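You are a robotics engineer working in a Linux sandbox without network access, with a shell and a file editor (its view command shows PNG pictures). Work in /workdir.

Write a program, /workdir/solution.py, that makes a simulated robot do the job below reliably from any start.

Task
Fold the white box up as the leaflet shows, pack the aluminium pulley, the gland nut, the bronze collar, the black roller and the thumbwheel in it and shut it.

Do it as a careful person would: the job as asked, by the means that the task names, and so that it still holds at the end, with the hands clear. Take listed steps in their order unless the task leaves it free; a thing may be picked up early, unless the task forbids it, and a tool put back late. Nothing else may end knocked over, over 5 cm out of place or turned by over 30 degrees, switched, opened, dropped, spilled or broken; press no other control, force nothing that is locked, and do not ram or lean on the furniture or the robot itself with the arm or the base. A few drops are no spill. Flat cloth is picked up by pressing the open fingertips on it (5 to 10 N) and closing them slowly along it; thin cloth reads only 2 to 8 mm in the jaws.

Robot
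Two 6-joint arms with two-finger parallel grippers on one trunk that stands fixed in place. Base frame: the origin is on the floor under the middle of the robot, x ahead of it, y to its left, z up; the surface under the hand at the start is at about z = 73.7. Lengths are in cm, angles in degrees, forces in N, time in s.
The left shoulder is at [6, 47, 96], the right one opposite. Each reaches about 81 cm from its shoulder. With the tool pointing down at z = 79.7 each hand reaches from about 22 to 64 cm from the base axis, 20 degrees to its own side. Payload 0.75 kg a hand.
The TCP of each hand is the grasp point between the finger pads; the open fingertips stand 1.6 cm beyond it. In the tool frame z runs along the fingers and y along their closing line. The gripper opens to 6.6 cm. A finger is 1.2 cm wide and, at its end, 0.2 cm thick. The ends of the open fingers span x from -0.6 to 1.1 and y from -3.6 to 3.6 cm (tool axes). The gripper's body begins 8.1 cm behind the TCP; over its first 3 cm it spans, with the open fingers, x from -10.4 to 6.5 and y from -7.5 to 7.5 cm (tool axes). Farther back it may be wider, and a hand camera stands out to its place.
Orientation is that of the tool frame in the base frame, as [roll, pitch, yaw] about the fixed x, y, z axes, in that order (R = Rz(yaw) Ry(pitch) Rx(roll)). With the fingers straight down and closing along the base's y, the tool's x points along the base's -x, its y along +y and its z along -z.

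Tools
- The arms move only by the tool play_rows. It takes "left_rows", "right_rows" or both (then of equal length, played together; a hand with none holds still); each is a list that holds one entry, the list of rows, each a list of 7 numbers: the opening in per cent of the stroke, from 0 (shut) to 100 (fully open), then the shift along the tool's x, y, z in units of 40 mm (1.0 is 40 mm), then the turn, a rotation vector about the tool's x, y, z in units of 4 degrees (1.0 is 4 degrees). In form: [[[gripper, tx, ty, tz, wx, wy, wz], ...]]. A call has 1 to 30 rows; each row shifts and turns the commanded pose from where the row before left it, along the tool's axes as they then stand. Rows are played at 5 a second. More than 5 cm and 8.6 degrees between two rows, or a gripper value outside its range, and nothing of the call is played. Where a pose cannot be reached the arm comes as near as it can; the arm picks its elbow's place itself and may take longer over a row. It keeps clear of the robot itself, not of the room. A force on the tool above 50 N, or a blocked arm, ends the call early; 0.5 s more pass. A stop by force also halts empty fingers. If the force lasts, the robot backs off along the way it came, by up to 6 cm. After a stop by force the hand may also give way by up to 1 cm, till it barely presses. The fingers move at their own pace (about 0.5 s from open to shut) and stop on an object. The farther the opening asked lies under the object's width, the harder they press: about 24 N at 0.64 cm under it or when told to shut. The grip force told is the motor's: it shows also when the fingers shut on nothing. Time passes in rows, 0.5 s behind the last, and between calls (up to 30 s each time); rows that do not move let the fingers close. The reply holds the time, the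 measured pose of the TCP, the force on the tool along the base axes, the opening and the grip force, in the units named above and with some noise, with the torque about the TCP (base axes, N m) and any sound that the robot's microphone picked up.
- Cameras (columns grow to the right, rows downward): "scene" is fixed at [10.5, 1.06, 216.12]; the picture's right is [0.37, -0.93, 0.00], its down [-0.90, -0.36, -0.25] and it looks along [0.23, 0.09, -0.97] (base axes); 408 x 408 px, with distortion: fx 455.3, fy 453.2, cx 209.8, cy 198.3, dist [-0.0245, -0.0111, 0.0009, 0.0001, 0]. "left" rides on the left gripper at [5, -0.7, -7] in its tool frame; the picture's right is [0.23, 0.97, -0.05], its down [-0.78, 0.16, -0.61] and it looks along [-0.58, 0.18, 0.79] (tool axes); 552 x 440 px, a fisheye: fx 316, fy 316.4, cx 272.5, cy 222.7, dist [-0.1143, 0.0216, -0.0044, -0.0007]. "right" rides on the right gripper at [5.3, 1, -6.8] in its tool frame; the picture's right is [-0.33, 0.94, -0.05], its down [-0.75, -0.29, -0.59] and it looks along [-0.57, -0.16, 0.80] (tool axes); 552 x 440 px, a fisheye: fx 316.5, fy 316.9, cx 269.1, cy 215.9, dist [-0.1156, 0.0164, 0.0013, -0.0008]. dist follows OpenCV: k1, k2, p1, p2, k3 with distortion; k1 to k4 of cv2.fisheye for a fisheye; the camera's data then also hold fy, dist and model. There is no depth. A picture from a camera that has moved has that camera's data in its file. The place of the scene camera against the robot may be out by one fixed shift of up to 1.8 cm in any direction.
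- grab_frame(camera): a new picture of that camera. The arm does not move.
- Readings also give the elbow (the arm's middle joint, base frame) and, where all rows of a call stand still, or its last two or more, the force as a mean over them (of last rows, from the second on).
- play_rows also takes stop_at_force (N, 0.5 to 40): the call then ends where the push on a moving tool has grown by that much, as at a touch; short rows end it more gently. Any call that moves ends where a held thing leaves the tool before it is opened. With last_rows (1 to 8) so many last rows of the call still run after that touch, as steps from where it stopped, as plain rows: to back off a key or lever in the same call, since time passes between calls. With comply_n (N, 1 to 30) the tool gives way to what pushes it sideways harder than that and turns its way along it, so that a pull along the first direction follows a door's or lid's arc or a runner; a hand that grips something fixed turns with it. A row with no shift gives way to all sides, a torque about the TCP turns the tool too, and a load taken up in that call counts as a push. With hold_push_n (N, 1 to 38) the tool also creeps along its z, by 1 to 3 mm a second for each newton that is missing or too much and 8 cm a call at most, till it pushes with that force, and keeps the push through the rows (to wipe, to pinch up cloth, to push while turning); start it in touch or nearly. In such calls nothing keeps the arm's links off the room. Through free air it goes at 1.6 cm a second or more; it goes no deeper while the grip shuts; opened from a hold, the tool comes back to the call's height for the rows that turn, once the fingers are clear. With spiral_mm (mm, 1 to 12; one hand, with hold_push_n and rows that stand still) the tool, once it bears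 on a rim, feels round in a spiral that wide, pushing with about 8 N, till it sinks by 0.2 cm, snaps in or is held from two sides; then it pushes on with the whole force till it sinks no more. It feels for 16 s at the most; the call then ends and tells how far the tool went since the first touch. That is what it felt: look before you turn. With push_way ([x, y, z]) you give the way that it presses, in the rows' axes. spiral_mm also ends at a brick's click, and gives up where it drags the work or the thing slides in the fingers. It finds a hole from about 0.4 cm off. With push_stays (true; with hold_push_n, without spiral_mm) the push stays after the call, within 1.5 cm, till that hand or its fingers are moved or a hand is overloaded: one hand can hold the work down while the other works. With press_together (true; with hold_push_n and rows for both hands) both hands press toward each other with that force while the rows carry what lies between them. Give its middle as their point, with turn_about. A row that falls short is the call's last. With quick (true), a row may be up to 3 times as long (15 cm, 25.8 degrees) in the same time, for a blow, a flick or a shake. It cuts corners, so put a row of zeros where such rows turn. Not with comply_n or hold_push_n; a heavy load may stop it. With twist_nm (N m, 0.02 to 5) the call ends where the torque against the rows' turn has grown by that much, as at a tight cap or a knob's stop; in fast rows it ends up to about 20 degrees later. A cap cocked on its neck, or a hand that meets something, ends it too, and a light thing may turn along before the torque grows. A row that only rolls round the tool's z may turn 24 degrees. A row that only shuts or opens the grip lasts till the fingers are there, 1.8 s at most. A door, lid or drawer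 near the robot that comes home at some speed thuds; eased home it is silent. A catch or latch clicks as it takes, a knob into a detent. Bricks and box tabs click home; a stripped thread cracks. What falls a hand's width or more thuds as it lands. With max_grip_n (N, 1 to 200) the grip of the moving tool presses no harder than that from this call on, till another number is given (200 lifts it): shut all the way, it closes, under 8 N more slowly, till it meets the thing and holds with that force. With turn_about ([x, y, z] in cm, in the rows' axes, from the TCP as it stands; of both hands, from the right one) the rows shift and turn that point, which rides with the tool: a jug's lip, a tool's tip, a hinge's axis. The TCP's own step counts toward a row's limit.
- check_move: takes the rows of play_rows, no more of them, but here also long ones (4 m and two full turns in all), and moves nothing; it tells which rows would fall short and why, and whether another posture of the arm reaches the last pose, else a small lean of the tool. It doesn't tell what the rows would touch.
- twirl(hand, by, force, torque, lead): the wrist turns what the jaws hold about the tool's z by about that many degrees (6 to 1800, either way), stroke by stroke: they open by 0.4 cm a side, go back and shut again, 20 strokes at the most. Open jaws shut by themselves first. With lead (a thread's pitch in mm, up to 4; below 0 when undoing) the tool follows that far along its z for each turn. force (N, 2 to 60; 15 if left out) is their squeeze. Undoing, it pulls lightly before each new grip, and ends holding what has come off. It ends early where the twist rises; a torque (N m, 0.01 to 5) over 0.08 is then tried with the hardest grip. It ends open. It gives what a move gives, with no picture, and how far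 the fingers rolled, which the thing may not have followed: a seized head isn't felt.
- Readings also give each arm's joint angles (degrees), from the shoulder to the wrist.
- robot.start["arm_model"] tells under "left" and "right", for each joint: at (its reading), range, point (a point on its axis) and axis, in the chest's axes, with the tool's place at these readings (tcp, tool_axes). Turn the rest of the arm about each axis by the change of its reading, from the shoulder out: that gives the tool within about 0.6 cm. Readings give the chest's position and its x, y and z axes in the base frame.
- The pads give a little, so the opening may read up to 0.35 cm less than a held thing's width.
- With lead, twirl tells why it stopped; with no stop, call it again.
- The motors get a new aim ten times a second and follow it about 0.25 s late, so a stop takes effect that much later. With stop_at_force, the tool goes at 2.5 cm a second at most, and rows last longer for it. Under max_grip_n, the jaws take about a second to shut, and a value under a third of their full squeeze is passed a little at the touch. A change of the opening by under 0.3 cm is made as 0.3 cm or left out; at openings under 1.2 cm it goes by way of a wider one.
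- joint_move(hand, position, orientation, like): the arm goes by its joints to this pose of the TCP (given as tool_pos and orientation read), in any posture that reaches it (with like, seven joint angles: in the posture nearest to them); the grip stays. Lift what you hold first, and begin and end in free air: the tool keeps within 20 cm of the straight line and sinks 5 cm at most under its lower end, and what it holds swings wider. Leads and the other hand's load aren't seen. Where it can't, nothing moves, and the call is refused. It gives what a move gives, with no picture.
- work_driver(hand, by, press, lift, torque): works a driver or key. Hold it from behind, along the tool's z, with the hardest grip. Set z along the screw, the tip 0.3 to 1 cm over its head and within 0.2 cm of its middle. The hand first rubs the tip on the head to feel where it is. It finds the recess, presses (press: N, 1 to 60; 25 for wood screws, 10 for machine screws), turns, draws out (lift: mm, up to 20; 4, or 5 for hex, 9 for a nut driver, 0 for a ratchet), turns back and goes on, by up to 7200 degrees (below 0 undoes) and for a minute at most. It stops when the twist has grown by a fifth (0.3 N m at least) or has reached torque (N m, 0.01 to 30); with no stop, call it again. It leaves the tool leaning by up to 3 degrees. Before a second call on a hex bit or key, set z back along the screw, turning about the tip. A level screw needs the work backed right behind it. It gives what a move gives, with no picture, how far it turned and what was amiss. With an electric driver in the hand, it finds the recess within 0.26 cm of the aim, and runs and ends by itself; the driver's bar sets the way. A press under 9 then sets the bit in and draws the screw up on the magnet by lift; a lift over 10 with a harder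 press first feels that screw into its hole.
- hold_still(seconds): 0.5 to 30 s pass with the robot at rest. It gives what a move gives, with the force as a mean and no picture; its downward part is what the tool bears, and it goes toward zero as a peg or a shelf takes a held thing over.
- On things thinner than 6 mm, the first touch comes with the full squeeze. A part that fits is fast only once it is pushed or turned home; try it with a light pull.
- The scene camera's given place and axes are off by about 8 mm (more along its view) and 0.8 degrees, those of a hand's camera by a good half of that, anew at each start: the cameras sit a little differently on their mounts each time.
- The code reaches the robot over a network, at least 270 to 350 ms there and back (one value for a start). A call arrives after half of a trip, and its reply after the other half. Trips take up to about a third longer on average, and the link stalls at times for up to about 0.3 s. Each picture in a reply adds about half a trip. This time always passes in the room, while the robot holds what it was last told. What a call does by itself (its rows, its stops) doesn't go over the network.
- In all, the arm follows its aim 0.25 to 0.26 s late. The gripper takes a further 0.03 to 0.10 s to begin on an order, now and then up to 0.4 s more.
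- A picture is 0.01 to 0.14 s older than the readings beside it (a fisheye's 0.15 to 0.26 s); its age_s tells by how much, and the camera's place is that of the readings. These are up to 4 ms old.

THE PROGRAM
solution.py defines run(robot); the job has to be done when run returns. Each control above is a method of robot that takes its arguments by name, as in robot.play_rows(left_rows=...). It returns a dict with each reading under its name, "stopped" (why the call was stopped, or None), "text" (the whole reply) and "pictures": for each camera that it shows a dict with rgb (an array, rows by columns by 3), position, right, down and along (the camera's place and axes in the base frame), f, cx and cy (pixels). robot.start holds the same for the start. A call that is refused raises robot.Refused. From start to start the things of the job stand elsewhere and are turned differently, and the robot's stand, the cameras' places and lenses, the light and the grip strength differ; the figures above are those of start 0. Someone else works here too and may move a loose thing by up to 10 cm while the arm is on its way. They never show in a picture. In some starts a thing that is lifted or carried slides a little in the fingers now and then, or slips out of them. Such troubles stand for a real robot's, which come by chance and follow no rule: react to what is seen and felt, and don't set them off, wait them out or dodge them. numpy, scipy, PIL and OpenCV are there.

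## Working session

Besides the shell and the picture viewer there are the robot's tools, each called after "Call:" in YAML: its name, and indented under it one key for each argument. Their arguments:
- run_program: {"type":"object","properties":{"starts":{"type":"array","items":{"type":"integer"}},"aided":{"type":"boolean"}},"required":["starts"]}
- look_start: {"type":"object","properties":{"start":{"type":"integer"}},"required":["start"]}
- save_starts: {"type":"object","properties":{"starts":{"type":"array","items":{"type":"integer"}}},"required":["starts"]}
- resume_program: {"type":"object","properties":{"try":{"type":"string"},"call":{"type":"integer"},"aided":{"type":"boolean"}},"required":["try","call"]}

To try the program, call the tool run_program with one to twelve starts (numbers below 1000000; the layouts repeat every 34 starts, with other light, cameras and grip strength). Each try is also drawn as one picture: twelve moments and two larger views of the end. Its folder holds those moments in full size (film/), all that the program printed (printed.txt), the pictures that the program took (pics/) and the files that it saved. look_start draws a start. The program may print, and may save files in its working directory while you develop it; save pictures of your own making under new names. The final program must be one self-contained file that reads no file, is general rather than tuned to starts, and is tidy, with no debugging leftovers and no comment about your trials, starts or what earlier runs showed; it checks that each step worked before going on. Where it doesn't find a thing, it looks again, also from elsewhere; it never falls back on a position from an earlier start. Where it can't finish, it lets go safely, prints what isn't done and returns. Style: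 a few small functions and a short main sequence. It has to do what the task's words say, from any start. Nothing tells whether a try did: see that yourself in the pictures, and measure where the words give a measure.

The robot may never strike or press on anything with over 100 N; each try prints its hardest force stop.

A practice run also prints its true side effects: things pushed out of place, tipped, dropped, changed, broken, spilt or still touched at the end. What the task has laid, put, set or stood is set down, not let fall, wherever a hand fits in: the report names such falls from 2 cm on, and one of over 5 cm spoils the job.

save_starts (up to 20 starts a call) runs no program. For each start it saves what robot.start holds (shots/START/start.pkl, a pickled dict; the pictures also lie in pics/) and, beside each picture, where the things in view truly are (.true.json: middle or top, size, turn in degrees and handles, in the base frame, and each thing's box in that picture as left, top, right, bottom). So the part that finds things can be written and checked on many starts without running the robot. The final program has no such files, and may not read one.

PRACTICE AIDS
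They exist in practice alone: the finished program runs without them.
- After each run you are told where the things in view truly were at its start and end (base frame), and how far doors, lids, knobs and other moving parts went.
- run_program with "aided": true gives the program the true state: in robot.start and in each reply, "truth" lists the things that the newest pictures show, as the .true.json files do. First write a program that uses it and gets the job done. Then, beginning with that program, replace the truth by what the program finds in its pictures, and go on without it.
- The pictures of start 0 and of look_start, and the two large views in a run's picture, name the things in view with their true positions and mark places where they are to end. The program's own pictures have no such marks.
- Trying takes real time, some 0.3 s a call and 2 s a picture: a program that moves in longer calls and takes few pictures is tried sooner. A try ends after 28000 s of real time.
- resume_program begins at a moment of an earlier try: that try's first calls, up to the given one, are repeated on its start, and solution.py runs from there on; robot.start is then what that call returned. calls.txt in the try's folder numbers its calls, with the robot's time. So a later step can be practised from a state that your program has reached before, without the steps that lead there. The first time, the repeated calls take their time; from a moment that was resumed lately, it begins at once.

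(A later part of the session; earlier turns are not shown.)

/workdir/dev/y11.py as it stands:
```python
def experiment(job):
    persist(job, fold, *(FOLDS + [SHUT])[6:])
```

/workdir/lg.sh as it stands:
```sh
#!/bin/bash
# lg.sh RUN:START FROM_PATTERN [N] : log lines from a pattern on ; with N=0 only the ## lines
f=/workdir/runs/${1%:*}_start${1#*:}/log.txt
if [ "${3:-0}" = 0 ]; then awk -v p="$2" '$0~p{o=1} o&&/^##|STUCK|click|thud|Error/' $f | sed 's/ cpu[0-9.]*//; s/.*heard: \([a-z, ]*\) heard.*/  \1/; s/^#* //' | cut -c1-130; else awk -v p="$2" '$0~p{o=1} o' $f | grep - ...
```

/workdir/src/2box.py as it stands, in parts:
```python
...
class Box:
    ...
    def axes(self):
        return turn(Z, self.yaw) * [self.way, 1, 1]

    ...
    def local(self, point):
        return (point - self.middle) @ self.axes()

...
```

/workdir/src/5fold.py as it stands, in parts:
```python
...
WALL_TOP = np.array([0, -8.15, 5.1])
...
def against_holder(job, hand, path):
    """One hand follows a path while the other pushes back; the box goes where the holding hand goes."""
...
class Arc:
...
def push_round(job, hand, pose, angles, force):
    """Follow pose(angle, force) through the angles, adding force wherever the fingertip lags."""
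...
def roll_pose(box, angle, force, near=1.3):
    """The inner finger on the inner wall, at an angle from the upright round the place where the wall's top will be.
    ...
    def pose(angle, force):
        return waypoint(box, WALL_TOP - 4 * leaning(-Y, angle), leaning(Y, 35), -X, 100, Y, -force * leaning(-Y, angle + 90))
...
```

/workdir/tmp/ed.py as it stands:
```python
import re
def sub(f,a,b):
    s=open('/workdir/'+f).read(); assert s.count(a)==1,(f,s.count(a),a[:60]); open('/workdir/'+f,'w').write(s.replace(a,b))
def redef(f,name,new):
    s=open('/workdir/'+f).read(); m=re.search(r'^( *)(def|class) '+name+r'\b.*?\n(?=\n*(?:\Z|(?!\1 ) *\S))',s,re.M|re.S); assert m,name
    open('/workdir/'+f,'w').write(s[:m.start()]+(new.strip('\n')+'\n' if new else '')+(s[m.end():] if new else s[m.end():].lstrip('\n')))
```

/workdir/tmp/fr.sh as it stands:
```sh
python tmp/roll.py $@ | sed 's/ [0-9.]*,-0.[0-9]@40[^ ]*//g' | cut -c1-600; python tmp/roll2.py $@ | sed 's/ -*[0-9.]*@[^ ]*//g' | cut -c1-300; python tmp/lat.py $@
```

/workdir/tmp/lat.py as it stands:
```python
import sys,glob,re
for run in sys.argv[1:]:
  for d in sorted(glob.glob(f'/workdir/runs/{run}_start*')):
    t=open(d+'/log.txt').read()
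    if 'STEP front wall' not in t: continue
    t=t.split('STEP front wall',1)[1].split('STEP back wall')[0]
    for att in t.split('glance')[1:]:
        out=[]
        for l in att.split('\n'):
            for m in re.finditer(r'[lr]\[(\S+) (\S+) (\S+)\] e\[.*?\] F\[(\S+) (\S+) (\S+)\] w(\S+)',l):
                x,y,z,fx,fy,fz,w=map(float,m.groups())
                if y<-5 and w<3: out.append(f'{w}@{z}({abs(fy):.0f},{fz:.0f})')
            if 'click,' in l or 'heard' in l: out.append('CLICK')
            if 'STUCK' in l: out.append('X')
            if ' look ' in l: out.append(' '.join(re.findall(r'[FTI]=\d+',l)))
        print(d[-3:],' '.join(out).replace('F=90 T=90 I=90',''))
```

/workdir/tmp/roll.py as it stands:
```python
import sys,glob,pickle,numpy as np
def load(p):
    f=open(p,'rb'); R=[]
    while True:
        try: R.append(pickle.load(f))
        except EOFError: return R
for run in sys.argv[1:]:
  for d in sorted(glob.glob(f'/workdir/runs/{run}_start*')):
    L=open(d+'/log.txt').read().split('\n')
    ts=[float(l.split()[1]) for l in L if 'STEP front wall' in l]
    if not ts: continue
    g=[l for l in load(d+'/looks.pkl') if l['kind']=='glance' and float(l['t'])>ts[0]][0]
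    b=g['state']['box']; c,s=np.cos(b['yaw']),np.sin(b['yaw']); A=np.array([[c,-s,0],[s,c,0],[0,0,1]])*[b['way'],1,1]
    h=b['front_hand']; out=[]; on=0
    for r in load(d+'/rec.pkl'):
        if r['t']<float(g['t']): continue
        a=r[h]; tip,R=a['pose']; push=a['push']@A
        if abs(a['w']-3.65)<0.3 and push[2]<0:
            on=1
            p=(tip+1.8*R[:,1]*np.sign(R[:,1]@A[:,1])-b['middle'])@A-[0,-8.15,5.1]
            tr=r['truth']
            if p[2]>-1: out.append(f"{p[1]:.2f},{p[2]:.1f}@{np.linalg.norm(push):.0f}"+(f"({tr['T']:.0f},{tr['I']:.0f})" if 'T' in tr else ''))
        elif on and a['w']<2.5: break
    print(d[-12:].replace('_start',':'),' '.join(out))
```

Call:
resume_program:
  try: "064_start136"
  call: 295
  aided: true

```text
start 136: the program ran to its end; ended at 1104 s after 239 calls; force stops 0; side effects: none; picture: runs/086_start136/film.png
truly, at the start (base frame, cm): white box middle [41.6, 4.1, 73.8], turned 7.0 degrees; aluminium pulley middle [50.1, -24.2, 74.6], turned -140.0 degrees; white box inside top [41.6, 4.3, 74.0], turned 7.0 degrees; gland nut middle [44.2, -33.2, 74.6], turned 104.0 degrees; bronze collar middle [39.8, 51.4, 74.7], turned -133.0 degrees; black roller middle [59.6, -29.4, 74.6], turned 151.0 degrees; thumbwheel middle [25.9, 40.6, 74.5], turned 42.0 degrees; white box left back ear middle [27.7, 13.1, 73.8], turned to 0.0 degrees (shut 90.0, open 0.0); white box back wall middle [40.3, 14.8, 73.8], turned to -0.0 degrees (shut 90.0, open 0.0); white box left lid wing middle [27.4, 23.8, 73.8], turned to 0.0 degrees (shut 90.0, open 0.0); white box lid middle [39.0, 24.9, 73.8], turned to 0.0 degrees (shut 90.0, open 0.0); white box left side middle [29.0, 2.5, 73.8], turned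 to 0.0 degrees (shut 90.0, open 0.0); white box left front ear middle [30.4, -8.1, 73.8], turned to -0.0 degrees (shut 90.0, open 0.0); white box inner wall middle [43.7, -12.2, 73.8], turned to -0.0 degrees (shut 90.0, open 0.0); white box wall top middle [43.3, -9.4, 73.8], turned to -0.0 degrees (shut 90.0, open 0.0); white box front wall middle [43.0, -6.5, 73.8], turned to -0.0 degrees (shut 90.0, open 0.0)
truly, at the end (base frame, cm): white box middle [36.3, -0.9, 73.8], turned -4.0 degrees; aluminium pulley middle [50.1, -24.2, 74.6], turned -140.0 degrees; white box inside top [36.3, -0.7, 74.0], turned -4.0 degrees; gland nut middle [44.2, -33.2, 74.6], turned 104.0 degrees; bronze collar middle [39.8, 51.4, 74.7], turned -133.0 degrees; black roller middle [59.6, -29.4, 74.6], turned 151.0 degrees; thumbwheel middle [27.5, 58.3, 74.5], turned 131.0 degrees; white box lid flap middle [38.6, 29.7, 73.8], turned to 0.0 degrees (shut 90.0, open 0.0); white box left lid wing middle [26.3, 21.2, 73.8], turned to 0.1 degrees (shut 90.0, open 0.0); white box lid middle [37.9, 20.0, 73.8], turned to -0.0 degrees (shut 90.0, open 0.0); white box wall top middle [35.4, -12.2, 78.1], turned to 41.5 degrees (shut 90.0, open 0.0); white box inner wall middle [35.6, -9.9, 79.3], turned to 68.8 degrees (shut 90.0, open 0.0)
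truly, parts that move: white box left back ear turns from 90 (shut) to 0 (open) degrees: 0 at the start, 0 to 85.2 on the way, 85.1 at the end; white box back wall turns from 90 (shut) to 0 (open) degrees: -0 at the start, -0.1 to 0.5 on the way, 0 at the end; white box left lid wing turns from 90 (shut) to 0 (open) degrees: 0 at the start, 0 to 0.1 on the way, 0.1 at the end; white box lid turns from 90 (shut) to 0 (open) degrees: 0 at the start, -0.1 to 0.1 on the way, -0 at the end; white box left side turns from 90 (shut) to 0 (open) degrees: 0 at the start, 0 to 90.4 on the way, 90.3 at the end; white box left front ear turns from 90 (shut) to 0 (open) degrees: -0 at the start, -0 to 91.1 on the way, 87.5 at the end; white box inner wall turns from 90 (shut) to 0 (open) degrees: -0 at the start, -0 to 115.8 on the way, 68.8 at the end; white box wall top turns from 90 (shut) to 0 (open) degrees: -0 at the start, -0.3 to 75.6 on the way, 41.5 at the end
('the tabs of the inner wall have not clicked home')
<run_path>.Stuck: the tabs of the inner wall have not clicked home
```

Call:
resume_program:
  try: "063_start125"
  call: 318
  aided: true

```text
start 125: the program ran to its end; ended at 765 s after 62 calls; force stops 0; side effects: none; picture: runs/087_start125/film.png
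truly, at the start (base frame, cm): white box middle [38.5, -10.9, 73.3], turned 44.0 degrees; aluminium pulley middle [53.2, -46.7, 74.1], turned -54.0 degrees; white box inside top [38.4, -10.8, 73.5], turned 44.0 degrees; gland nut middle [22.7, 31.5, 74.1], turned 167.0 degrees; bronze collar middle [46.3, -36.1, 74.2], turned 9.0 degrees; black roller middle [57.1, -34.9, 74.1], turned 37.0 degrees; thumbwheel middle [42.7, 21.6, 74.0], turned -33.0 degrees; white box left front ear middle [36.8, -27.4, 73.3], turned to -0.0 degrees (shut 90.0, open 0.0); white box lid middle [24.0, 4.2, 73.3], turned to -0.0 degrees (shut 90.0, open 0.0); white box left side middle [29.3, -19.7, 73.3], turned to 0.0 degrees (shut 90.0, open 0.0); white box back wall middle [31.1, -3.2, 73.3], turned to -0.0 degrees (shut 90.0, open 0.0); white box right lid wing middle [32.1, 12.5, 73.3], turned to 0.0 degrees (shut 90.0, open 0.0); white box right back ear middle [40.2, 5.6, 73.3], turned to 0.0 degrees (shut 90.0, open 0.0); white box wall top middle [48.0, -20.7, 73.3], turned to -0.0 degrees (shut 90.0, open 0.0); white box lid flap middle [17.2, 11.2, 73.3], turned to 0.0 degrees (shut 90.0, open 0.0); white box front wall middle [45.9, -18.6, 73.3], turned to -0.0 degrees (shut 90.0, open 0.0)
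truly, at the end (base frame, cm): white box middle [36.0, -3.5, 73.3], turned 10.0 degrees; aluminium pulley middle [53.2, -46.7, 74.1], turned -54.0 degrees; white box inside top [35.9, -3.3, 73.5], turned 10.0 degrees; gland nut middle [43.8, 54.4, 74.1], turned -79.0 degrees; bronze collar middle [46.3, -36.1, 74.2], turned 9.0 degrees; black roller middle [57.1, -34.9, 74.1], turned 37.0 degrees; thumbwheel middle [62.0, 30.7, 74.0], turned -15.0 degrees; white box lid flap middle [30.8, 26.7, 73.3], turned to 0.0 degrees (shut 90.0, open 0.0); white box lid middle [32.5, 17.1, 73.3], turned to -0.0 degrees (shut 90.0, open 0.0); white box wall top middle [37.3, -11.3, 78.4], turned to 89.7 degrees (shut 90.0, open 0.0); white box right lid wing middle [43.9, 19.4, 73.3], turned to 0.2 degrees (shut 90.0, open 0.0); white box left lid wing middle [20.9, 15.5, 73.3], turned to 0.1 degrees (shut 90.0, open 0.0); white box front wall middle [37.3, -11.6, 75.9], turned to 89.4 degrees (shut 90.0, open 0.0)
truly, parts that move: white box left front ear turns from 90 (shut) to 0 (open) degrees: -0 at the start, -0 to 98.8 on the way, 89.6 at the end; white box lid turns from 90 (shut) to 0 (open) degrees: -0 at the start, -0.1 to -0 on the way, -0 at the end; white box left side turns from 90 (shut) to 0 (open) degrees: 0 at the start, 0 to 90 on the way, 90 at the end; white box back wall turns from 90 (shut) to 0 (open) degrees: -0 at the start, -0 to 1 on the way, 0 at the end; white box right lid wing turns from 90 (shut) to 0 (open) degrees: 0 at the start, 0 to 0.2 on the way, 0.2 at the end; white box right back ear turns from 90 (shut) to 0 (open) degrees: 0 at the start, 0 to 85.4 on the way, 85.3 at the end; white box wall top turns from 90 (shut) to 0 (open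) degrees: -0 at the start, -0.2 to 97.5 on the way, 89.7 at the end; white box lid flap turns from 90 (shut) to 0 (open) degrees: 0 at the start, 0 to 0 on the way, 0 at the end
```

Call:
resume_program:
  try: "057_start121"
  call: 292
  aided: true

```text
start 121: the program ran to its end; ended at 589 s after 2 calls; force stops 0; side effects: none; picture: runs/088_start121/film.png
truly, at the start (base frame, cm): white box middle [46.4, -6.6, 73.9], turned 15.0 degrees; aluminium pulley middle [32.1, -24.6, 74.6], turned 13.0 degrees; white box inside top [46.3, -6.5, 74.0], turned 15.0 degrees; gland nut middle [37.7, -38.6, 74.6], turned -146.0 degrees; bronze collar middle [55.6, 37.1, 74.7], turned -118.0 degrees; black roller middle [45.6, 39.9, 74.6], turned 25.0 degrees; thumbwheel middle [42.9, -30.7, 74.6], turned 133.0 degrees; white box left lid wing middle [29.6, 10.8, 73.9], turned to 0.0 degrees (shut 90.0, open 0.0); white box lid middle [40.9, 13.6, 73.9], turned to 0.0 degrees (shut 90.0, open 0.0); white box left back ear middle [31.3, 0.3, 73.9], turned to 0.0 degrees (shut 90.0, open 0.0); white box back wall middle [43.6, 3.7, 73.9], turned to -0.0 degrees (shut 90.0, open 0.0); white box lid flap middle [38.4, 23.0, 73.9], turned to 0.0 degrees (shut 90.0, open 0.0); white box left front ear middle [36.9, -20.3, 73.9], turned to -0.0 degrees (shut 90.0, open 0.0); white box right lid wing middle [52.1, 16.9, 73.9], turned to 0.0 degrees (shut 90.0, open 0.0); white box left side middle [34.1, -10.0, 73.9], turned to 0.0 degrees (shut 90.0, open 0.0); white box wall top middle [49.9, -19.8, 73.9], turned to -0.0 degrees (shut 90.0, open 0.0)
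truly, at the end (base frame, cm): white box middle [35.4, -3.0, 73.9], turned 10.0 degrees; aluminium pulley middle [32.0, -45.5, 74.6], turned -40.0 degrees; white box inside top [35.4, -2.8, 74.1], turned 10.0 degrees; gland nut middle [37.7, -38.6, 74.6], turned -146.0 degrees; bronze collar middle [55.6, 37.1, 74.7], turned -118.0 degrees; black roller middle [45.6, 39.9, 74.6], turned 25.0 degrees; thumbwheel middle [45.8, -41.2, 74.6], turned 72.0 degrees; white box lid flap middle [30.2, 27.3, 73.9], turned to 0.2 degrees (shut 90.0, open 0.0); white box inner wall middle [38.2, -19.2, 73.9], turned to 0.4 degrees (shut 90.0, open 0.0); white box lid middle [31.8, 17.7, 73.9], turned to 0.4 degrees (shut 90.0, open 0.0); white box wall top middle [37.7, -16.4, 73.9], turned to 0.3 degrees (shut 90.0, open 0.0); white box left front ear middle [29.7, -12.2, 76.5], turned to 84.8 degrees (shut 90.0, open 0.0); white box right lid wing middle [43.3, 20.0, 73.9], turned to 0.1 degrees (shut 90.0, open 0.0); white box left lid wing middle [20.3, 16.0, 73.9], turned to 0.1 degrees (shut 90.0, open 0.0); white box front wall middle [37.2, -13.5, 73.9], turned to 0.2 degrees (shut 90.0, open 0.0)
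truly, parts that move: white box left lid wing turns from 90 (shut) to 0 (open) degrees: 0 at the start, 0 to 0.1 on the way, 0.1 at the end; white box lid turns from 90 (shut) to 0 (open) degrees: 0 at the start, 0 to 1.3 on the way, 0.4 at the end; white box left back ear turns from 90 (shut) to 0 (open) degrees: 0 at the start, -76.1 to 159.2 on the way, 85.7 at the end; white box back wall turns from 90 (shut) to 0 (open) degrees: -0 at the start, -0.9 to 0.6 on the way, -0.6 at the end; white box lid flap turns from 90 (shut) to 0 (open) degrees: 0 at the start, 0 to 0.2 on the way, 0.2 at the end; white box left front ear turns from 90 (shut) to 0 (open) degrees: -0 at the start, -76.2 to 158.4 on the way, 84.8 at the end; white box right lid wing turns from 90 (shut) to 0 (open) degrees: 0 at the start, 0 to 0.1 on the way, 0.1 at the end; white box left side turns from 90 (shut) to 0 (open) degrees: 0 at the start, 0 to 160.5 on the way, 90 at the end
]).max(axis=1)
                                       ^^^^^^^^^^
AttributeError: 'Area' object has no attribute 'sides'
```

```bash
cd /workdir && bash tmp/fr.sh 085 086 087 088
```

```text
085:172 0.18,1.2@4(5,33) 0.54,1.2@6(7,36) 0.70,1.1@7(11,42) 0.76,1.0@10(13,47) 0.82,0.9@13(15,50) 0.86,0.9@16(16,54) 0.90,0.8@20(18,56) 0.94,0.7@24(21,58) 0.97,0.7@29(25,58) 1.05,0.4@32(40,59) 0.85,-0.1@32(72,55) 0.80,-0.1@32(74,52) 0.76,-0.1@36(74,52)
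086:136 -0.02,1.2@4(4,19) 0.06,1.2@5(6,20) 0.14,1.1@7(8,22) 0.18,1.1@9(9,24) 0.23,1.1@11(10,26) 0.23,1.1@13(11,27) 0.27,1.0@16(13,29) 0.27,1.0@19(13,30) 0.27,1.4@4(10,32) 0.63,1.3@6(11,35) 0.84,1.2@7(15,42) 0.98,1.0@7(19,48) 1.11,0.8@11(22,55) 1.20,0.6@15(28,62) 1.29,0.3@15(38,63) 1.32,0.1@15(46,63) 1.23,-0.3@18(60,66)
087:125 -0.28,0.7@4(4,26) -0.29,0.7@4(4,26) -0.14,1.1@4(4,26) -0.06,1.2@4(4,26) 0.10,1.2@5(8,29) 0.16,1.1@7(11,33) 0.21,1.1@9(12,34) 0.26,1.1@11(13,37) 0.33,1.0@14(15,39) 0.33,1.0@17(15,40) 0.36,1.0@19(16,41) 0.42,0.9@22(20,44) 0.46,0.9@27(23,44) 0.46,0.8@30(25,44) 0.50,0.8@31(28,44) 0.72,0.5@33(47,44)
085:172 w0.8(70,110) w1.5(76,104) w1.5(81,100) w1.4(83,98) w1.4(84,97)
086:136 w0.9(69,109) w0.8(69,111) w1.6(69,111) w1.6(69,111) w1.6(70,110) w1.4(70,110)
087:125 w1.9(86,79) w1.6(79,88) w1.5(76,94) w1.3(72,102) w0.8(70,110) w1.5(72,109) w1.5(79,101) w1.5(81,100) w1.4(82,99)
172 0.8@1.6(15,-6) 1.5@1.5(24,-5) CLICK 1.4@1.0(13,12) 0.0@9.0(0,-5) 0.0@30.5(3,3) 
136 0.9@1.2(18,-8) 1.6@1.2(28,-9) 1.6@0.7(12,9) 1.4@0.4(6,8) 0.0@9.0(0,-6) X F=50 T=51 I=75
136 2.7@1.3(7,4) 0.8@1.0(20,-4) 1.5@1.0(25,-10) 1.5@0.7(13,8) 1.4@0.4(15,7) 0.0@8.9(0,-6) X F=48 T=48 I=81
136 2.7@1.0(2,4) 0.8@0.8(17,-11) 1.5@0.9(25,-9) 1.4@0.6(15,7) 1.4@0.3(9,8) 0.0@9.0(1,-6) X F=50 T=42 I=98
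136 2.9@0.9(7,3) 0.8@0.8(20,-12) 1.5@0.8(26,-9) 1.5@0.6(9,9) 1.4@0.3(11,7) 0.0@9.0(0,-4) X F=51 T=37 I=103
136 2.7@1.0(7,4) 0.8@0.8(18,-10) 1.5@0.9(24,-9) 1.5@0.6(10,9) 1.4@0.3(7,8) 0.0@9.0(1,-5) X F=51 T=31 I=105
136 2.7@1.2(0,6) 0.8@1.0(18,-10) 1.5@1.0(23,-8) 1.5@0.7(11,8) 1.4@0.3(9,8) 0.0@8.9(1,-6) X F=53 T=22 I=114
136 2.9@1.4(4,4) 0.8@1.1(17,-2) 1.5@1.0(20,-7) 1.5@0.7(11,9) 1.4@0.4(11,8) 0.0@9.1(0,-6) X
125 1.9@1.6(22,-10) 1.6@1.7(25,-8) 1.3@1.7(32,-9) 0.8@1.7(31,-10) 1.5@1.6(28,-4) CLICK 1.4@0.7(7,13) 0.0@9.1(0,-6) 0.0@31.0(3,4) Traceback (most recent call last):
  File "/workdir/tmp/roll.py", line 12, in <module>
    g=[l for l in load(d+'/looks.pkl') if l['kind']=='glance' and float(l['t'])>ts[0]][0]
                  ~~~~^^^^^^^^^^^^^^^^
  File "/workdir/tmp/roll.py", line 3, in load
    f=open(p,'rb'); R=[]
FileNotFoundError: [Errno 2] No such file or directory: '/workdir/runs/088_start121/looks.pkl'
Traceback (most recent call last):
  File "/workdir/tmp/roll2.py", line 12, in <module>
    g=[l for l in load(d+'/looks.pkl') if l['kind']=='glance' and float(l['t'])>ts[0]][0]
                  ~~~~^^^^^^^^^^^^^^^^
  File "/workdir/tmp/roll2.py", line 3, in load
    f=open(p,'rb'); R=[]
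FileNotFoundError: [Errno 2] No such file or directory: '/workdir/runs/088_start121/looks.pkl'
```

```bash
cd /workdir; diff -r src bak/src_073 | head -150; ./lg.sh 086:136 'STEP front wall' 75 | sed 's/ l\[[^w]*w3.[23]//; s/ [LR][a-z]*=[0-9]*//g' | grep -v '^[0-9]*$' | cut -c1-110 | tail -n +16
```

```text
diff -r src/5fold.py bak/src_073/5fold.py
177,184c177,179
< def roll_pose(box, angle, force, near=1.3):
<     """The inner finger on the inner wall, at an angle from the upright round the place where the wall's top will be.
< 
<     Up to the upright it rides on the rising wall; from there it keeps as near to the top as it has come.
<     """
<     along = WALL_TOP[2] * cosd(min(angle, 0))
<     radius = np.sqrt(along ** 2 + near * (near + 2 * WALL_TOP[2])) - along
<     radius = np.interp(angle, [105, 132, 152], [radius, 2.85, 4.85])
---
> def roll_pose(box, angle, force):
>     """The inner finger on the inner wall, at an angle from the upright round the place where the wall's top will be."""
>     radius = np.interp(angle, [-115, -90, -65, -35, 0, 105, 132, 152], [6.6, 3.9, 2.3, 1.5, 1.3, 1.3, 2.85, 4.85])
194c189
<     return waypoint(box, [0, -8.1 if grip else -7.8, z], -Z, -X, grip, push=-force * Y - down * Z)
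---
>     return waypoint(box, [0, -7.8, z], -Z, -X, grip, push=-force * Y - down * Z)
202,209c197,198
< def roll_wall_top(job, near):
<     """Work the fingertip round the wall's narrow top, with more force where it makes little headway. Tells if it got round.
< 
<     A nearer finger needs more force, but makes it surer that the top bends before the inner wall gives way.
<     """
<     def finger():
<         tip, R = job.hands.arm[hand].pose()
<         return (box.local(tip + 1.8 * R[:, 1] * np.sign(R[:, 1] @ box.axes() @ Y)) - WALL_TOP)[1:]
---
> def roll_wall_top(job):
>     """Work the fingertip round the wall's narrow top, with more force where it makes little headway. Tells if it got round."""
211,214c200
<     push_round(job, hand, functools.partial(roll_pose, box, near=near - 0.15), [-115, 0], 5)
<     for higher in (0, 0.15, 0.3, 0.45):
<         if np.hypot(*finger()) < near - 0.1:
<             against_holder(job, hand, [roll_pose(box, 0, 5, near + higher)])
---
>     push_round(job, hand, functools.partial(roll_pose, box), [-115, 0], 5)
217,218c203,206
<         before, angle = angle, np.degrees(np.arctan2(*finger()))
<         too_straight = angle < np.interp(force, [12, 15, 40], [-90, 10, 35])
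---
>         tip, R = job.hands.arm[hand].pose()
>         _, y, z = box.local(tip + 1.8 * R[:, 1] * np.sign(R[:, 1] @ box.axes() @ Y)) - WALL_TOP
>         before, angle = angle, np.degrees(np.arctan2(y, z))
>         too_straight = angle < np.interp(force, [12, 15, 34], [-90, 12, 35])
221,222c209,210
<         force = min(force + 3.5 * (angle - before < 10), 40)
<         against_holder(job, hand, [roll_pose(box, angle + 8, force, near)])
---
>         force = min(force + 3.5 * (angle - before < 10), 34)
>         against_holder(job, hand, [roll_pose(box, angle + 8, force)])
237c225
<     """Raise the front wall and roll the inner wall down over the ears."""
---
>     """Raise the front wall till the inner wall hangs over the ears, with the inner finger on it."""
239a228,233
>     if sum(box.fold[name] for name in FRONT) > 120:
>         outer = Arc(box, hand, 'front wall', 0, 5.1, 35, depth=1.6)
>         job.hands.play({hand: [outer.at(15, 5, 9), outer.at(15, 5), outer.behind(35)]})
>         force = push_round(job, hand, outer.behind, [35, 65, 86], 2)
>         job.hands.play({hand: [waypoint(box, [0, -8.4, 3.5], leaning(Y, 35), -X, g, -Y, force * Y) for g in (85, 70, 55, 55)]})
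>         return
245c239
<     if not roll_wall_top(job, 1.22):
---
>     if not roll_wall_top(job):
247c241
<         if not roll_wall_top(job, 1.35):
---
>         if not roll_wall_top(job):
249,259d242
<     push_round(job, hand, functools.partial(roll_pose, box), [115, 132, 141, 146, 150], 11)
< 
< 
< def straddle_front_wall(job):
<     """Stand a front wall that has sprung open up again, and keep the outer finger on it while the inner one goes down."""
<     box, hand = job.box, job.box.front_hand
<     outer = Arc(box, hand, 'front wall', 0, 5.1, 35, depth=1.6)
<     job.hands.play({hand: [outer.at(15, 5, 9), outer.at(15, 5), outer.behind(35)]})
<     force = min(push_round(job, hand, outer.behind, [35, 65, 86], 2), 6)
<     against_holder(job, hand, [waypoint(box, [0, -8.35, z], leaning(Y, tilt), -X, grip, -Y, force * Y - down * Z)
<                                for z, tilt, grip, down in [(4.3, 35, 100, 0), *[(4.3, 35, 42, 0)] * 5, (3.5, 0, 42, 8), (1.5, 0, 42, 6)]])
270c253
<         if arm.width < 0.87:
---
>         if arm.width < 1:
272,274c255,256
<     firm = np.clip(force, 14, 20)
<     against_holder(job, hand, [latch_pose(box, 1.4, 0, firm)] + [latch_pose(box, 1.4, 19, firm, 3)] * 4)
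<     for z, force, down in ((1.1, firm, 9), (0.8, firm - 1, 10), (0.5, 10, 9)):
---
>     against_holder(job, hand, [latch_pose(box, 1.4, 0, 14)] + [latch_pose(box, 1.4, 19, 14, 3)] * 4)
>     for z, force, down in ((1.1, 14, 9), (0.8, 13, 10), (0.5, 10, 9)):
289,292c271,272
<         if sum(job.box.fold[name] for name in FRONT) > 120:
<             straddle_front_wall(job)
<         else:
<             stand_front_wall(job, attempt)
---
>         stand_front_wall(job, attempt)
>         push_round(job, hand, functools.partial(roll_pose, job.box), [115, 132, 141, 146, 150], 11)
645 r[0.0 -9.5 5.2] e[0.05 0.11 0.12] F[-6 -10 4] w3.5 T=4 F=90
646 I=20 T=6
648 r[0.1 -9.4 5.2] e[0.06 -0.08 -0.03] F[-8 -12 6] w3.5 I=22 T=8
649 I=24 T=9
650 I=26 T=10 F=91
651 I=27 T=11
652 r[0.1 -9.2 5.1] e[0.10 -0.14 -0.07] F[-6 -9 16] w3.6 I=29 T=13
653 I=30
655 r[-0.1 -11.7 6.7] e[-0.14 -0.15 -0.47] F[-5 -5 -2] w6.5 I=19 T=3 F=79
657 r[-0.2 -9.1 7.2] e[-0.17 0.42 0.28] F[-6 -7 4] w6.6 I=24 T=5 F=90
659 r[-0.0 -7.7 6.0] e[-0.04 0.12 0.19] F[-6 -8 7] w6.6 I=41 T=14
660 r[0.1 -6.7 3.8] e[0.06 0.12 0.24] F[-6 -7 8] w6.6 I=66 T=24
664 r[0.1 -15.4 1.3] e[0.14 0.16 0.06] F[2 2 5] w3.7 I=32 T=9 F=52
668 r[-0.1 -9.2 5.5] e[-0.03 0.41 0.24] F[-6 -8 3] w3.6 T=10 F=88
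669 r[-0.1 -8.9 5.4] e[-0.05 0.23 0.11] F[-6 -8 5] w3.7 I=35 T=11 F=90
670 r[-0.1 -8.7 5.2] e[-0.04 0.16 0.10] F[-6 -8 9] w3.7 I=42 T=15
671 r[-0.1 -8.5 5.1] e[-0.07 0.13 0.09] F[-7 -9 10] w3.7 I=48 T=19
672 r[-0.1 -8.4 4.9] e[-0.04 0.13 0.05] F[-8 -10 11] w3.7 I=55 T=22 F=91
673 r[-0.0 -8.3 4.6] e[-0.04 0.11 -0.02] F[-4 -8 15] w3.8 I=62 T=28
674 r[-0.0 -8.2 4.4] e[-0.02 0.12 -0.04] F[-7 -6 13] w3.8 I=63 T=38 F=90
675 r[-0.0 -8.2 4.2] e[-0.04 0.11 0.00] F[-4 -2 15] w3.8 T=46
676 r[-0.0 -8.3 3.8] e[-0.03 0.02 -0.22] F[-6 -2 14] w3.9 I=66 T=60
678 r[0.1 -8.0 2.7] e[0.12 -0.17 -0.15] F[-5 -3 6] w3.8 I=77 T=73 F=88
680 r[0.2 -8.0 1.8] e[0.21 -0.38 -0.27] F[-6 -5 5] w3.7 I=85 T=75
681 r[0.3 -7.8 1.3] e[0.26 -0.28 -0.16] F[-6 -5 5] w3.7 I=86
682 r[0.3 -7.8 1.1] e[0.31 -0.19 0.04] F[-6 -6 4] w3.7 T=76
684 r[0.2 -7.8 1.2] e[0.25 0.03 -0.15] F[8 18 -8] w0.9 I=109 T=69 F=90
686 I=111
688 r[0.3 -8.2 1.2] e[0.28 -0.10 -0.18] F[11 28 -9] w1.6
692 r[0.2 -8.2 0.7] e[0.24 -0.09 -0.06] F[-1 12 9] w1.6 I=110 T=70
693 r[0.2 -8.2 0.4] e[0.24 -0.07 -0.10] F[-2 6 8] w1.4
696 r[0.2 -7.9 9.2] e[0.18 0.16 0.21] F[-0 2 -6] w6.6 I=65 T=41 F=52
703 r[0.1 -7.5 9.0] e[0.10 0.07 -0.01] F[-0 0 -6] w0.0 T=42 F=51
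   STUCK the tabs of the inner wall have not clicked home
705 r[0.1 -7.4 9.2] e[0.15 0.19 0.16] F[3 5 -4] w6.6
706 r[-1.1 -9.2 17.7] e[-0.15 -0.01 -0.78] F[-0 0 -5] w6.6
708 r[-4.8 -43.7 30.1] e[0.39 0.12 0.17] F[8 2 4] w6.6
## 726 look p5 box[36.3 -0.7 -4.2] F=50/51 T=51/42 I=75/65 cpu3.0
731 l[-0.1 4.8 10.7] e[-0.08 0.19 0.37] F[-8 8 2] w6.6
## 738 glance p6 box[36.4 -0.7 -4.2] F=50/51 T=51/42 I=75/65 cpu0.1
741 r[0.1 -16.0 10.9] e[0.09 0.22 -0.18] F[8 7 -3] w6.6
744 r[0.1 -8.6 4.2] e[0.06 -0.01 0.16] F[-7 -6 4] w6.6 I=66 T=43 F=59
745 r[0.0 -6.9 5.2] e[0.04 -0.00 0.12] F[-6 -8 0] w6.6 I=65 T=42 F=69
747 r[0.1 -5.8 5.5] e[0.06 -0.13 0.07] F[-8 -10 3] w6.6 F=86
750 r[-0.5 -7.0 1.3] e[-0.50 -0.04 -0.20] F[-5 -7 4] w2.7 I=100 T=58 F=88
753 r[-0.5 -7.8 1.0] e[-0.46 0.01 -0.39] F[8 20 -4] w0.8 I=113 T=67 F=90
755 r[-0.2 -8.1 1.0] e[-0.18 -0.01 -0.40] F[8 25 -10] w1.5
756 I=112 T=68
758 r[-0.2 -8.1 0.7] e[-0.17 -0.00 -0.09] F[0 13 8] w1.5
759 r[-0.1 -8.1 0.4] e[-0.14 0.03 -0.10] F[4 15 7] w1.4 I=111
762 r[-0.1 -8.1 8.9] e[-0.14 0.00 -0.08] F[1 -0 -6] w6.6 I=67 T=41 F=52
769 r[0.0 -7.6 8.9] e[0.04 -0.01 -0.07] F[1 -0 -6] w0.0 T=42 F=50
   STUCK the tabs of the inner wall have not clicked home
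770 r[0.2 -7.5 9.2] e[0.20 0.08 0.17] F[4 3 -5] w6.6
772 r[-1.1 -9.4 17.6] e[-0.07 -0.14 -0.82] F[1 0 -6] w6.6
774 r[-4.9 -43.6 30.2] e[0.34 0.16 0.22] F[7 2 3] w6.6
```

```bash
cd /workdir/tmp && cat > e1.py <<'EOF'
from ed import *
f='src/5fold.py'
redef(f,'roll_wall_top','''
def roll_wall_top(job):
    """Work the fingertip round the wall's narrow top, with more force where it makes little headway. Tells if it got round.

    The finger starts only as far up as it must to bear on the card, so that the top bends before the inner wall gives way.
    """
    def finger():
        tip, R = job.hands.arm[hand].pose()
        return (box.local(tip + 1.8 * R[:, 1] * np.sign(R[:, 1] @ box.axes() @ Y)) - WALL_TOP)[1:]
    box, hand = job.box, job.box.front_hand
    push_round(job, hand, functools.partial(roll_pose, box, near=1.07), [-115, 0], 5)
    for near in np.arange(1.2, 1.8, 0.1):
        against_holder(job, hand, [roll_pose(box, 12, 6, near)])
        if np.any(finger() > [0.42, 1.3]):
            break
    force, angle = 8, -90
    for _ in range(18):
        before, angle = angle, np.degrees(np.arctan2(*finger()))
        too_straight = angle < np.interp(force, [12, 15, 40], [-90, 10, 35])
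        if too_straight or angle > 105:
            break
        force = min(force + 3.5 * (angle - before < 10), 40)
        against_holder(job, hand, [roll_pose(box, angle + 8, force, min(near, 1.3))])
    return angle > 86
''')
sub(f,"roll_wall_top(job, 1.22)","roll_wall_top(job)")
sub(f,"roll_wall_top(job, 1.35)","roll_wall_top(job)")
EOF
python e1.py && cd .. && cat > tmp/fw.sh <<'EOF'
python mky.py $1 'front wall' 074:172 063:125 063:132 064:136 063:128 064:139 064:159 074:176 074:171 063:129 063:133
EOF
bash tmp/fw.sh dev/y11.py
```

```text
(no output)
```

Call:
resume_program:
  try: "074_start172"
  call: 301
  aided: true

```text
start 172: the program ran to its end; ended at 715 s after 56 calls; force stops 0; side effects: none; picture: runs/089_start172/film.png
truly, at the start (base frame, cm): white box middle [43.5, -9.0, 73.6], turned 3.0 degrees; aluminium pulley middle [35.1, 35.2, 74.3], turned -86.0 degrees; white box inside top [43.5, -8.8, 73.7], turned 3.0 degrees; gland nut middle [46.6, -33.7, 74.3], turned 94.0 degrees; bronze collar middle [60.1, 27.3, 74.4], turned 71.0 degrees; black roller middle [39.0, -37.5, 74.3], turned 106.0 degrees; thumbwheel middle [32.3, -27.4, 74.3], turned 126.0 degrees; white box left back ear middle [30.2, 0.9, 73.6], turned to 0.0 degrees (shut 90.0, open 0.0); white box left lid wing middle [30.6, 11.5, 73.6], turned to 0.0 degrees (shut 90.0, open 0.0); white box back wall middle [42.9, 1.7, 73.6], turned to -0.0 degrees (shut 90.0, open 0.0); white box lid middle [42.3, 11.9, 73.6], turned to 0.0 degrees (shut 90.0, open 0.0); white box left side middle [30.8, -9.7, 73.6], turned to 0.0 degrees (shut 90.0, open 0.0); white box inner wall middle [44.5, -25.4, 73.6], turned to -0.0 degrees (shut 90.0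, open 0.0); white box wall top middle [44.3, -22.6, 73.6], turned to -0.0 degrees (shut 90.0, open 0.0); white box lid flap middle [41.7, 21.6, 73.6], turned to 0.0 degrees (shut 90.0, open 0.0); white box front wall middle [44.1, -19.7, 73.6], turned to -0.0 degrees (shut 90.0, open 0.0)
truly, at the end (base frame, cm): white box middle [35.8, -4.5, 73.6], turned 12.0 degrees; aluminium pulley middle [53.3, 44.7, 74.3], turned -37.0 degrees; white box inside top [35.8, -4.3, 73.7], turned 12.0 degrees; gland nut middle [46.1, -41.6, 74.3], turned 37.0 degrees; bronze collar middle [60.1, 27.3, 74.4], turned 71.0 degrees; black roller middle [39.0, -37.5, 74.3], turned 106.0 degrees; thumbwheel middle [34.0, -43.6, 74.3], turned 83.0 degrees; white box lid flap middle [29.7, 25.6, 73.6], turned to 0.0 degrees (shut 90.0, open 0.0); white box wall top middle [37.4, -12.1, 78.7], turned to 90.5 degrees (shut 90.0, open 0.0); white box lid middle [31.6, 16.0, 73.6], turned to 0.0 degrees (shut 90.0, open 0.0); white box right lid wing middle [43.0, 18.7, 73.6], turned to 0.2 degrees (shut 90.0, open 0.0); white box front wall middle [37.5, -12.5, 76.1], turned to 89.4 degrees (shut 90.0, open 0.0); white box inner wall middle [37.3, -11.8, 76.1], turned to 88.7 degrees (shut 90.0, open 0.0); white box left lid wing middle [20.1, 14.0, 73.6], turned to 0.1 degrees (shut 90.0, open 0.0)
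truly, parts that move: white box left back ear turns from 90 (shut) to 0 (open) degrees: 0 at the start, 0 to 84.7 on the way, 84.7 at the end; white box left lid wing turns from 90 (shut) to 0 (open) degrees: 0 at the start, 0 to 0.1 on the way, 0.1 at the end; white box back wall turns from 90 (shut) to 0 (open) degrees: -0 at the start, -0 to 0.1 on the way, -0 at the end; white box lid turns from 90 (shut) to 0 (open) degrees: 0 at the start, -0.1 to 0 on the way, 0 at the end; white box left side turns from 90 (shut) to 0 (open) degrees: 0 at the start, 0 to 90 on the way, 90 at the end; white box inner wall turns from 90 (shut) to 0 (open) degrees: -0 at the start, -0 to 110.1 on the way, 88.7 at the end; white box wall top turns from 90 (shut) to 0 (open) degrees: -0 at the start, -0.1 to 98 on the way, 90.5 at the end; white box lid flap turns from 90 (shut) to 0 (open) degrees: 0 at the start, 0 to 0 on the way, 0 at the end
```

Call:
resume_program:
  try: "064_start136"
  call: 295
  aided: true

```text
start 136: the program ran to its end; ended at 724 s after 66 calls; force stops 0; side effects: none; picture: runs/090_start136/film.png
truly, at the start (base frame, cm): white box middle [41.6, 4.1, 73.8], turned 7.0 degrees; aluminium pulley middle [50.1, -24.2, 74.6], turned -140.0 degrees; white box inside top [41.6, 4.3, 74.0], turned 7.0 degrees; gland nut middle [44.2, -33.2, 74.6], turned 104.0 degrees; bronze collar middle [39.8, 51.4, 74.7], turned -133.0 degrees; black roller middle [59.6, -29.4, 74.6], turned 151.0 degrees; thumbwheel middle [25.9, 40.6, 74.5], turned 42.0 degrees; white box left back ear middle [27.7, 13.1, 73.8], turned to 0.0 degrees (shut 90.0, open 0.0); white box back wall middle [40.3, 14.8, 73.8], turned to -0.0 degrees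 (shut 90.0, open 0.0); white box left lid wing middle [27.4, 23.8, 73.8], turned to 0.0 degrees (shut 90.0, open 0.0); white box lid middle [39.0, 24.9, 73.8], turned to 0.0 degrees (shut 90.0, open 0.0); white box left side middle [29.0, 2.5, 73.8], turned to 0.0 degrees (shut 90.0, open 0.0); white box left front ear middle [30.4, -8.1, 73.8], turned to -0.0 degrees (shut 90.0, open 0.0); white box inner wall middle [43.7, -12.2, 73.8], turned to -0.0 degrees (shut 90.0, open 0.0); white box wall top middle [43.3, -9.4, 73.8], turned to -0.0 degrees (shut 90.0, open 0.0); white box front wall middle [43.0, -6.5, 73.8], turned to -0.0 degrees (shut 90.0, open 0.0)
truly, at the end (base frame, cm): white box middle [36.0, -0.7, 73.8], turned -4.0 degrees; aluminium pulley middle [50.1, -24.2, 74.6], turned -140.0 degrees; white box inside top [36.0, -0.5, 74.0], turned -4.0 degrees; gland nut middle [44.2, -33.2, 74.6], turned 104.0 degrees; bronze collar middle [39.8, 51.4, 74.7], turned -133.0 degrees; black roller middle [59.6, -29.4, 74.6], turned 151.0 degrees; thumbwheel middle [27.5, 58.3, 74.5], turned 131.0 degrees; white box lid flap middle [38.1, 29.9, 73.8], turned to 0.0 degrees (shut 90.0, open 0.0); white box left lid wing middle [25.8, 21.3, 73.8], turned to 0.1 degrees (shut 90.0, open 0.0); white box lid middle [37.5, 20.2, 73.8], turned to -0.0 degrees (shut 90.0, open 0.0); white box wall top middle [35.5, -8.5, 79.0], turned to 85.2 degrees (shut 90.0, open 0.0)
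truly, parts that move: white box left back ear turns from 90 (shut) to 0 (open) degrees: 0 at the start, 0 to 85.2 on the way, 85.2 at the end; white box back wall turns from 90 (shut) to 0 (open) degrees: -0 at the start, -0.1 to 1.1 on the way, 0 at the end; white box left lid wing turns from 90 (shut) to 0 (open) degrees: 0 at the start, 0 to 0.1 on the way, 0.1 at the end; white box lid turns from 90 (shut) to 0 (open) degrees: 0 at the start, 0 to 0.1 on the way, -0 at the end; white box left side turns from 90 (shut) to 0 (open) degrees: 0 at the start, 0 to 89.9 on the way, 89.9 at the end; white box left front ear turns from 90 (shut) to 0 (open) degrees: -0 at the start, -0 to 90.2 on the way, 89.6 at the end; white box inner wall turns from 90 (shut) to 0 (open) degrees: -0 at the start, -0 to 109.8 on the way, 93.9 at the end; white box wall top turns from 90 (shut) to 0 (open) degrees: -0 at the start, -0.3 to 97.4 on the way, 85.2 at the end
```

Call:
resume_program:
  try: "063_start125"
  call: 318
  aided: true

```text
start 125: the program ran to its end; ended at 777 s after 69 calls; force stops 0; side effects: none; picture: runs/091_start125/film.png
truly, at the start (base frame, cm): white box middle [38.5, -10.9, 73.3], turned 44.0 degrees; aluminium pulley middle [53.2, -46.7, 74.1], turned -54.0 degrees; white box inside top [38.4, -10.8, 73.5], turned 44.0 degrees; gland nut middle [22.7, 31.5, 74.1], turned 167.0 degrees; bronze collar middle [46.3, -36.1, 74.2], turned 9.0 degrees; black roller middle [57.1, -34.9, 74.1], turned 37.0 degrees; thumbwheel middle [42.7, 21.6, 74.0], turned -33.0 degrees; white box left front ear middle [36.8, -27.4, 73.3], turned to -0.0 degrees (shut 90.0, open 0.0); white box lid middle [24.0, 4.2, 73.3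], turned to -0.0 degrees (shut 90.0, open 0.0); white box left side middle [29.3, -19.7, 73.3], turned to 0.0 degrees (shut 90.0, open 0.0); white box back wall middle [31.1, -3.2, 73.3], turned to -0.0 degrees (shut 90.0, open 0.0); white box right lid wing middle [32.1, 12.5, 73.3], turned to 0.0 degrees (shut 90.0, open 0.0); white box right back ear middle [40.2, 5.6, 73.3], turned to 0.0 degrees (shut 90.0, open 0.0); white box wall top middle [48.0, -20.7, 73.3], turned to -0.0 degrees (shut 90.0, open 0.0); white box lid flap middle [17.2, 11.2, 73.3], turned to 0.0 degrees (shut 90.0, open 0.0); white box front wall middle [45.9, -18.6, 73.3], turned to -0.0 degrees (shut 90.0, open 0.0)
truly, at the end (base frame, cm): white box middle [35.9, -3.4, 73.3], turned 9.0 degrees; aluminium pulley middle [53.2, -46.7, 74.1], turned -54.0 degrees; white box inside top [35.9, -3.2, 73.5], turned 9.0 degrees; gland nut middle [43.8, 54.4, 74.1], turned -79.0 degrees; bronze collar middle [46.3, -36.1, 74.2], turned 9.0 degrees; black roller middle [57.1, -34.9, 74.1], turned 37.0 degrees; thumbwheel middle [62.0, 30.7, 74.0], turned -15.0 degrees; white box lid flap middle [30.9, 26.9, 73.3], turned to 0.0 degrees (shut 90.0, open 0.0); white box lid middle [32.5, 17.3, 73.3], turned to 0.0 degrees (shut 90.0, open 0.0); white box wall top middle [37.2, -11.1, 78.5], turned to 85.8 degrees (shut 90.0, open 0.0); white box right lid wing middle [43.9, 19.5, 73.3], turned to 0.2 degrees (shut 90.0, open 0.0); white box left lid wing middle [20.9, 15.7, 73.3], turned to 0.1 degrees (shut 90.0, open 0.0); white box front wall middle [37.3, -11.5, 75.9], turned to 89.4 degrees (shut 90.0, open 0.0); white box inner wall middle [37.2, -10.8, 76.0], turned to 93.4 degrees (shut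 90.0, open 0.0)
truly, parts that move: white box left front ear turns from 90 (shut) to 0 (open) degrees: -0 at the start, -0 to 90.1 on the way, 89.6 at the end; white box lid turns from 90 (shut) to 0 (open) degrees: -0 at the start, -0 to -0 on the way, 0 at the end; white box left side turns from 90 (shut) to 0 (open) degrees: 0 at the start, 0 to 89.8 on the way, 89 at the end; white box back wall turns from 90 (shut) to 0 (open) degrees: -0 at the start, -0 to 0.7 on the way, -0 at the end; white box right lid wing turns from 90 (shut) to 0 (open) degrees: 0 at the start, 0 to 0.2 on the way, 0.2 at the end; white box right back ear turns from 90 (shut) to 0 (open) degrees: 0 at the start, 0 to 85.4 on the way, 85.3 at the end; white box wall top turns from 90 (shut) to 0 (open) degrees: -0 at the start, -0.2 to 90.8 on the way, 85.8 at the end; white box lid flap turns from 90 (shut) to 0 (open) degrees: 0 at the start, 0 to 0 on the way, 0 at the end
```

Call:
resume_program:
  try: "074_start171"
  call: 279
  aided: true

```text
start 171: the program ran to its end; ended at 679 s after 55 calls; force stops 0; side effects: none; picture: runs/092_start171/film.png
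truly, at the start (base frame, cm): white box middle [33.2, -3.9, 74.5], turned -13.0 degrees; aluminium pulley middle [40.1, -33.7, 75.3], turned -158.0 degrees; white box inside top [33.2, -3.7, 74.7], turned -13.0 degrees; gland nut middle [49.2, -28.3, 75.3], turned -8.0 degrees; bronze collar middle [55.6, 10.9, 75.4], turned -72.0 degrees; black roller middle [58.1, 31.0, 75.3], turned -152.0 degrees; thumbwheel middle [54.0, -35.7, 75.2], turned 60.0 degrees; white box right front ear middle [43.1, -17.3, 74.5], turned to -0.0 degrees (shut 90.0, open 0.0); white box inner wall middle [29.4, -19.9, 74.5], turned to -0.0 degrees (shut 90.0, open 0.0); white box wall top middle [30.0, -17.1, 74.5], turned to -0.0 degrees (shut 90.0, open 0.0); white box front wall middle [30.7, -14.3, 74.5], turned to -0.0 degrees (shut 90.0, open 0.0); white box right side middle [45.6, -6.8, 74.5], turned to 0.0 degrees (shut 90.0, open 0.0); white box left back ear middle [23.3, 9.5, 74.5], turned to 0.0 degrees (shut 90.0, open 0.0); white box back wall middle [35.7, 6.6, 74.5], turned to -0.0 degrees (shut 90.0, open 0.0); white box left side middle [20.8, -0.9, 74.5], turned to 0.0 degrees (shut 90.0, open 0.0); white box left lid wing middle [26.8, 19.5, 74.5], turned to 0.0 degrees (shut 90.0, open 0.0)
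truly, at the end (base frame, cm): white box middle [35.6, -2.2, 74.5], turned 3.0 degrees; aluminium pulley middle [40.1, -33.7, 75.3], turned -158.0 degrees; white box inside top [35.6, -2.0, 74.7], turned 3.0 degrees; gland nut middle [49.2, -28.3, 75.3], turned -8.0 degrees; bronze collar middle [63.5, 36.8, 75.4], turned -47.0 degrees; black roller middle [57.7, 42.7, 75.3], turned -140.0 degrees; thumbwheel middle [54.0, -35.7, 75.2], turned 60.0 degrees; white box lid flap middle [34.2, 28.5, 74.5], turned to 0.0 degrees (shut 90.0, open 0.0); white box left lid wing middle [23.0, 18.5, 74.5], turned to 0.1 degrees (shut 90.0, open 0.0); white box lid middle [34.7, 18.7, 74.5], turned to -0.0 degrees (shut 90.0, open 0.0); white box wall top middle [36.0, -10.0, 79.6], turned to 90.9 degrees (shut 90.0, open 0.0); white box right lid wing middle [46.3, 19.6, 74.5], turned to 0.2 degrees (shut 90.0, open 0.0); white box front wall middle [36.0, -10.4, 77.1], turned to 89.4 degrees (shut 90.0, open 0.0)
truly, parts that move: white box right front ear turns from 90 (shut) to 0 (open) degrees: -0 at the start, -34.8 to 159.9 on the way, 89.6 at the end; white box inner wall turns from 90 (shut) to 0 (open) degrees: -0 at the start, -0 to 109.8 on the way, 88.3 at the end; white box wall top turns from 90 (shut) to 0 (open) degrees: -0 at the start, -0.2 to 97.8 on the way, 90.9 at the end; white box front wall turns from 90 (shut) to 0 (open) degrees: -0 at the start, -1.9 to 90.9 on the way, 89.4 at the end; white box right side turns from 90 (shut) to 0 (open) degrees: 0 at the start, 0 to 148.7 on the way, 90.2 at the end; white box left back ear turns from 90 (shut) to 0 (open) degrees: 0 at the start, -75.5 to 157.8 on the way, 85.2 at the end; white box back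 wall turns from 90 (shut) to 0 (open) degrees: -0 at the start, -1.3 to 0.3 on the way, 0 at the end; white box left side turns from 90 (shut) to 0 (open) degrees: 0 at the start, 0 to 160.4 on the way, 90 at the end
```

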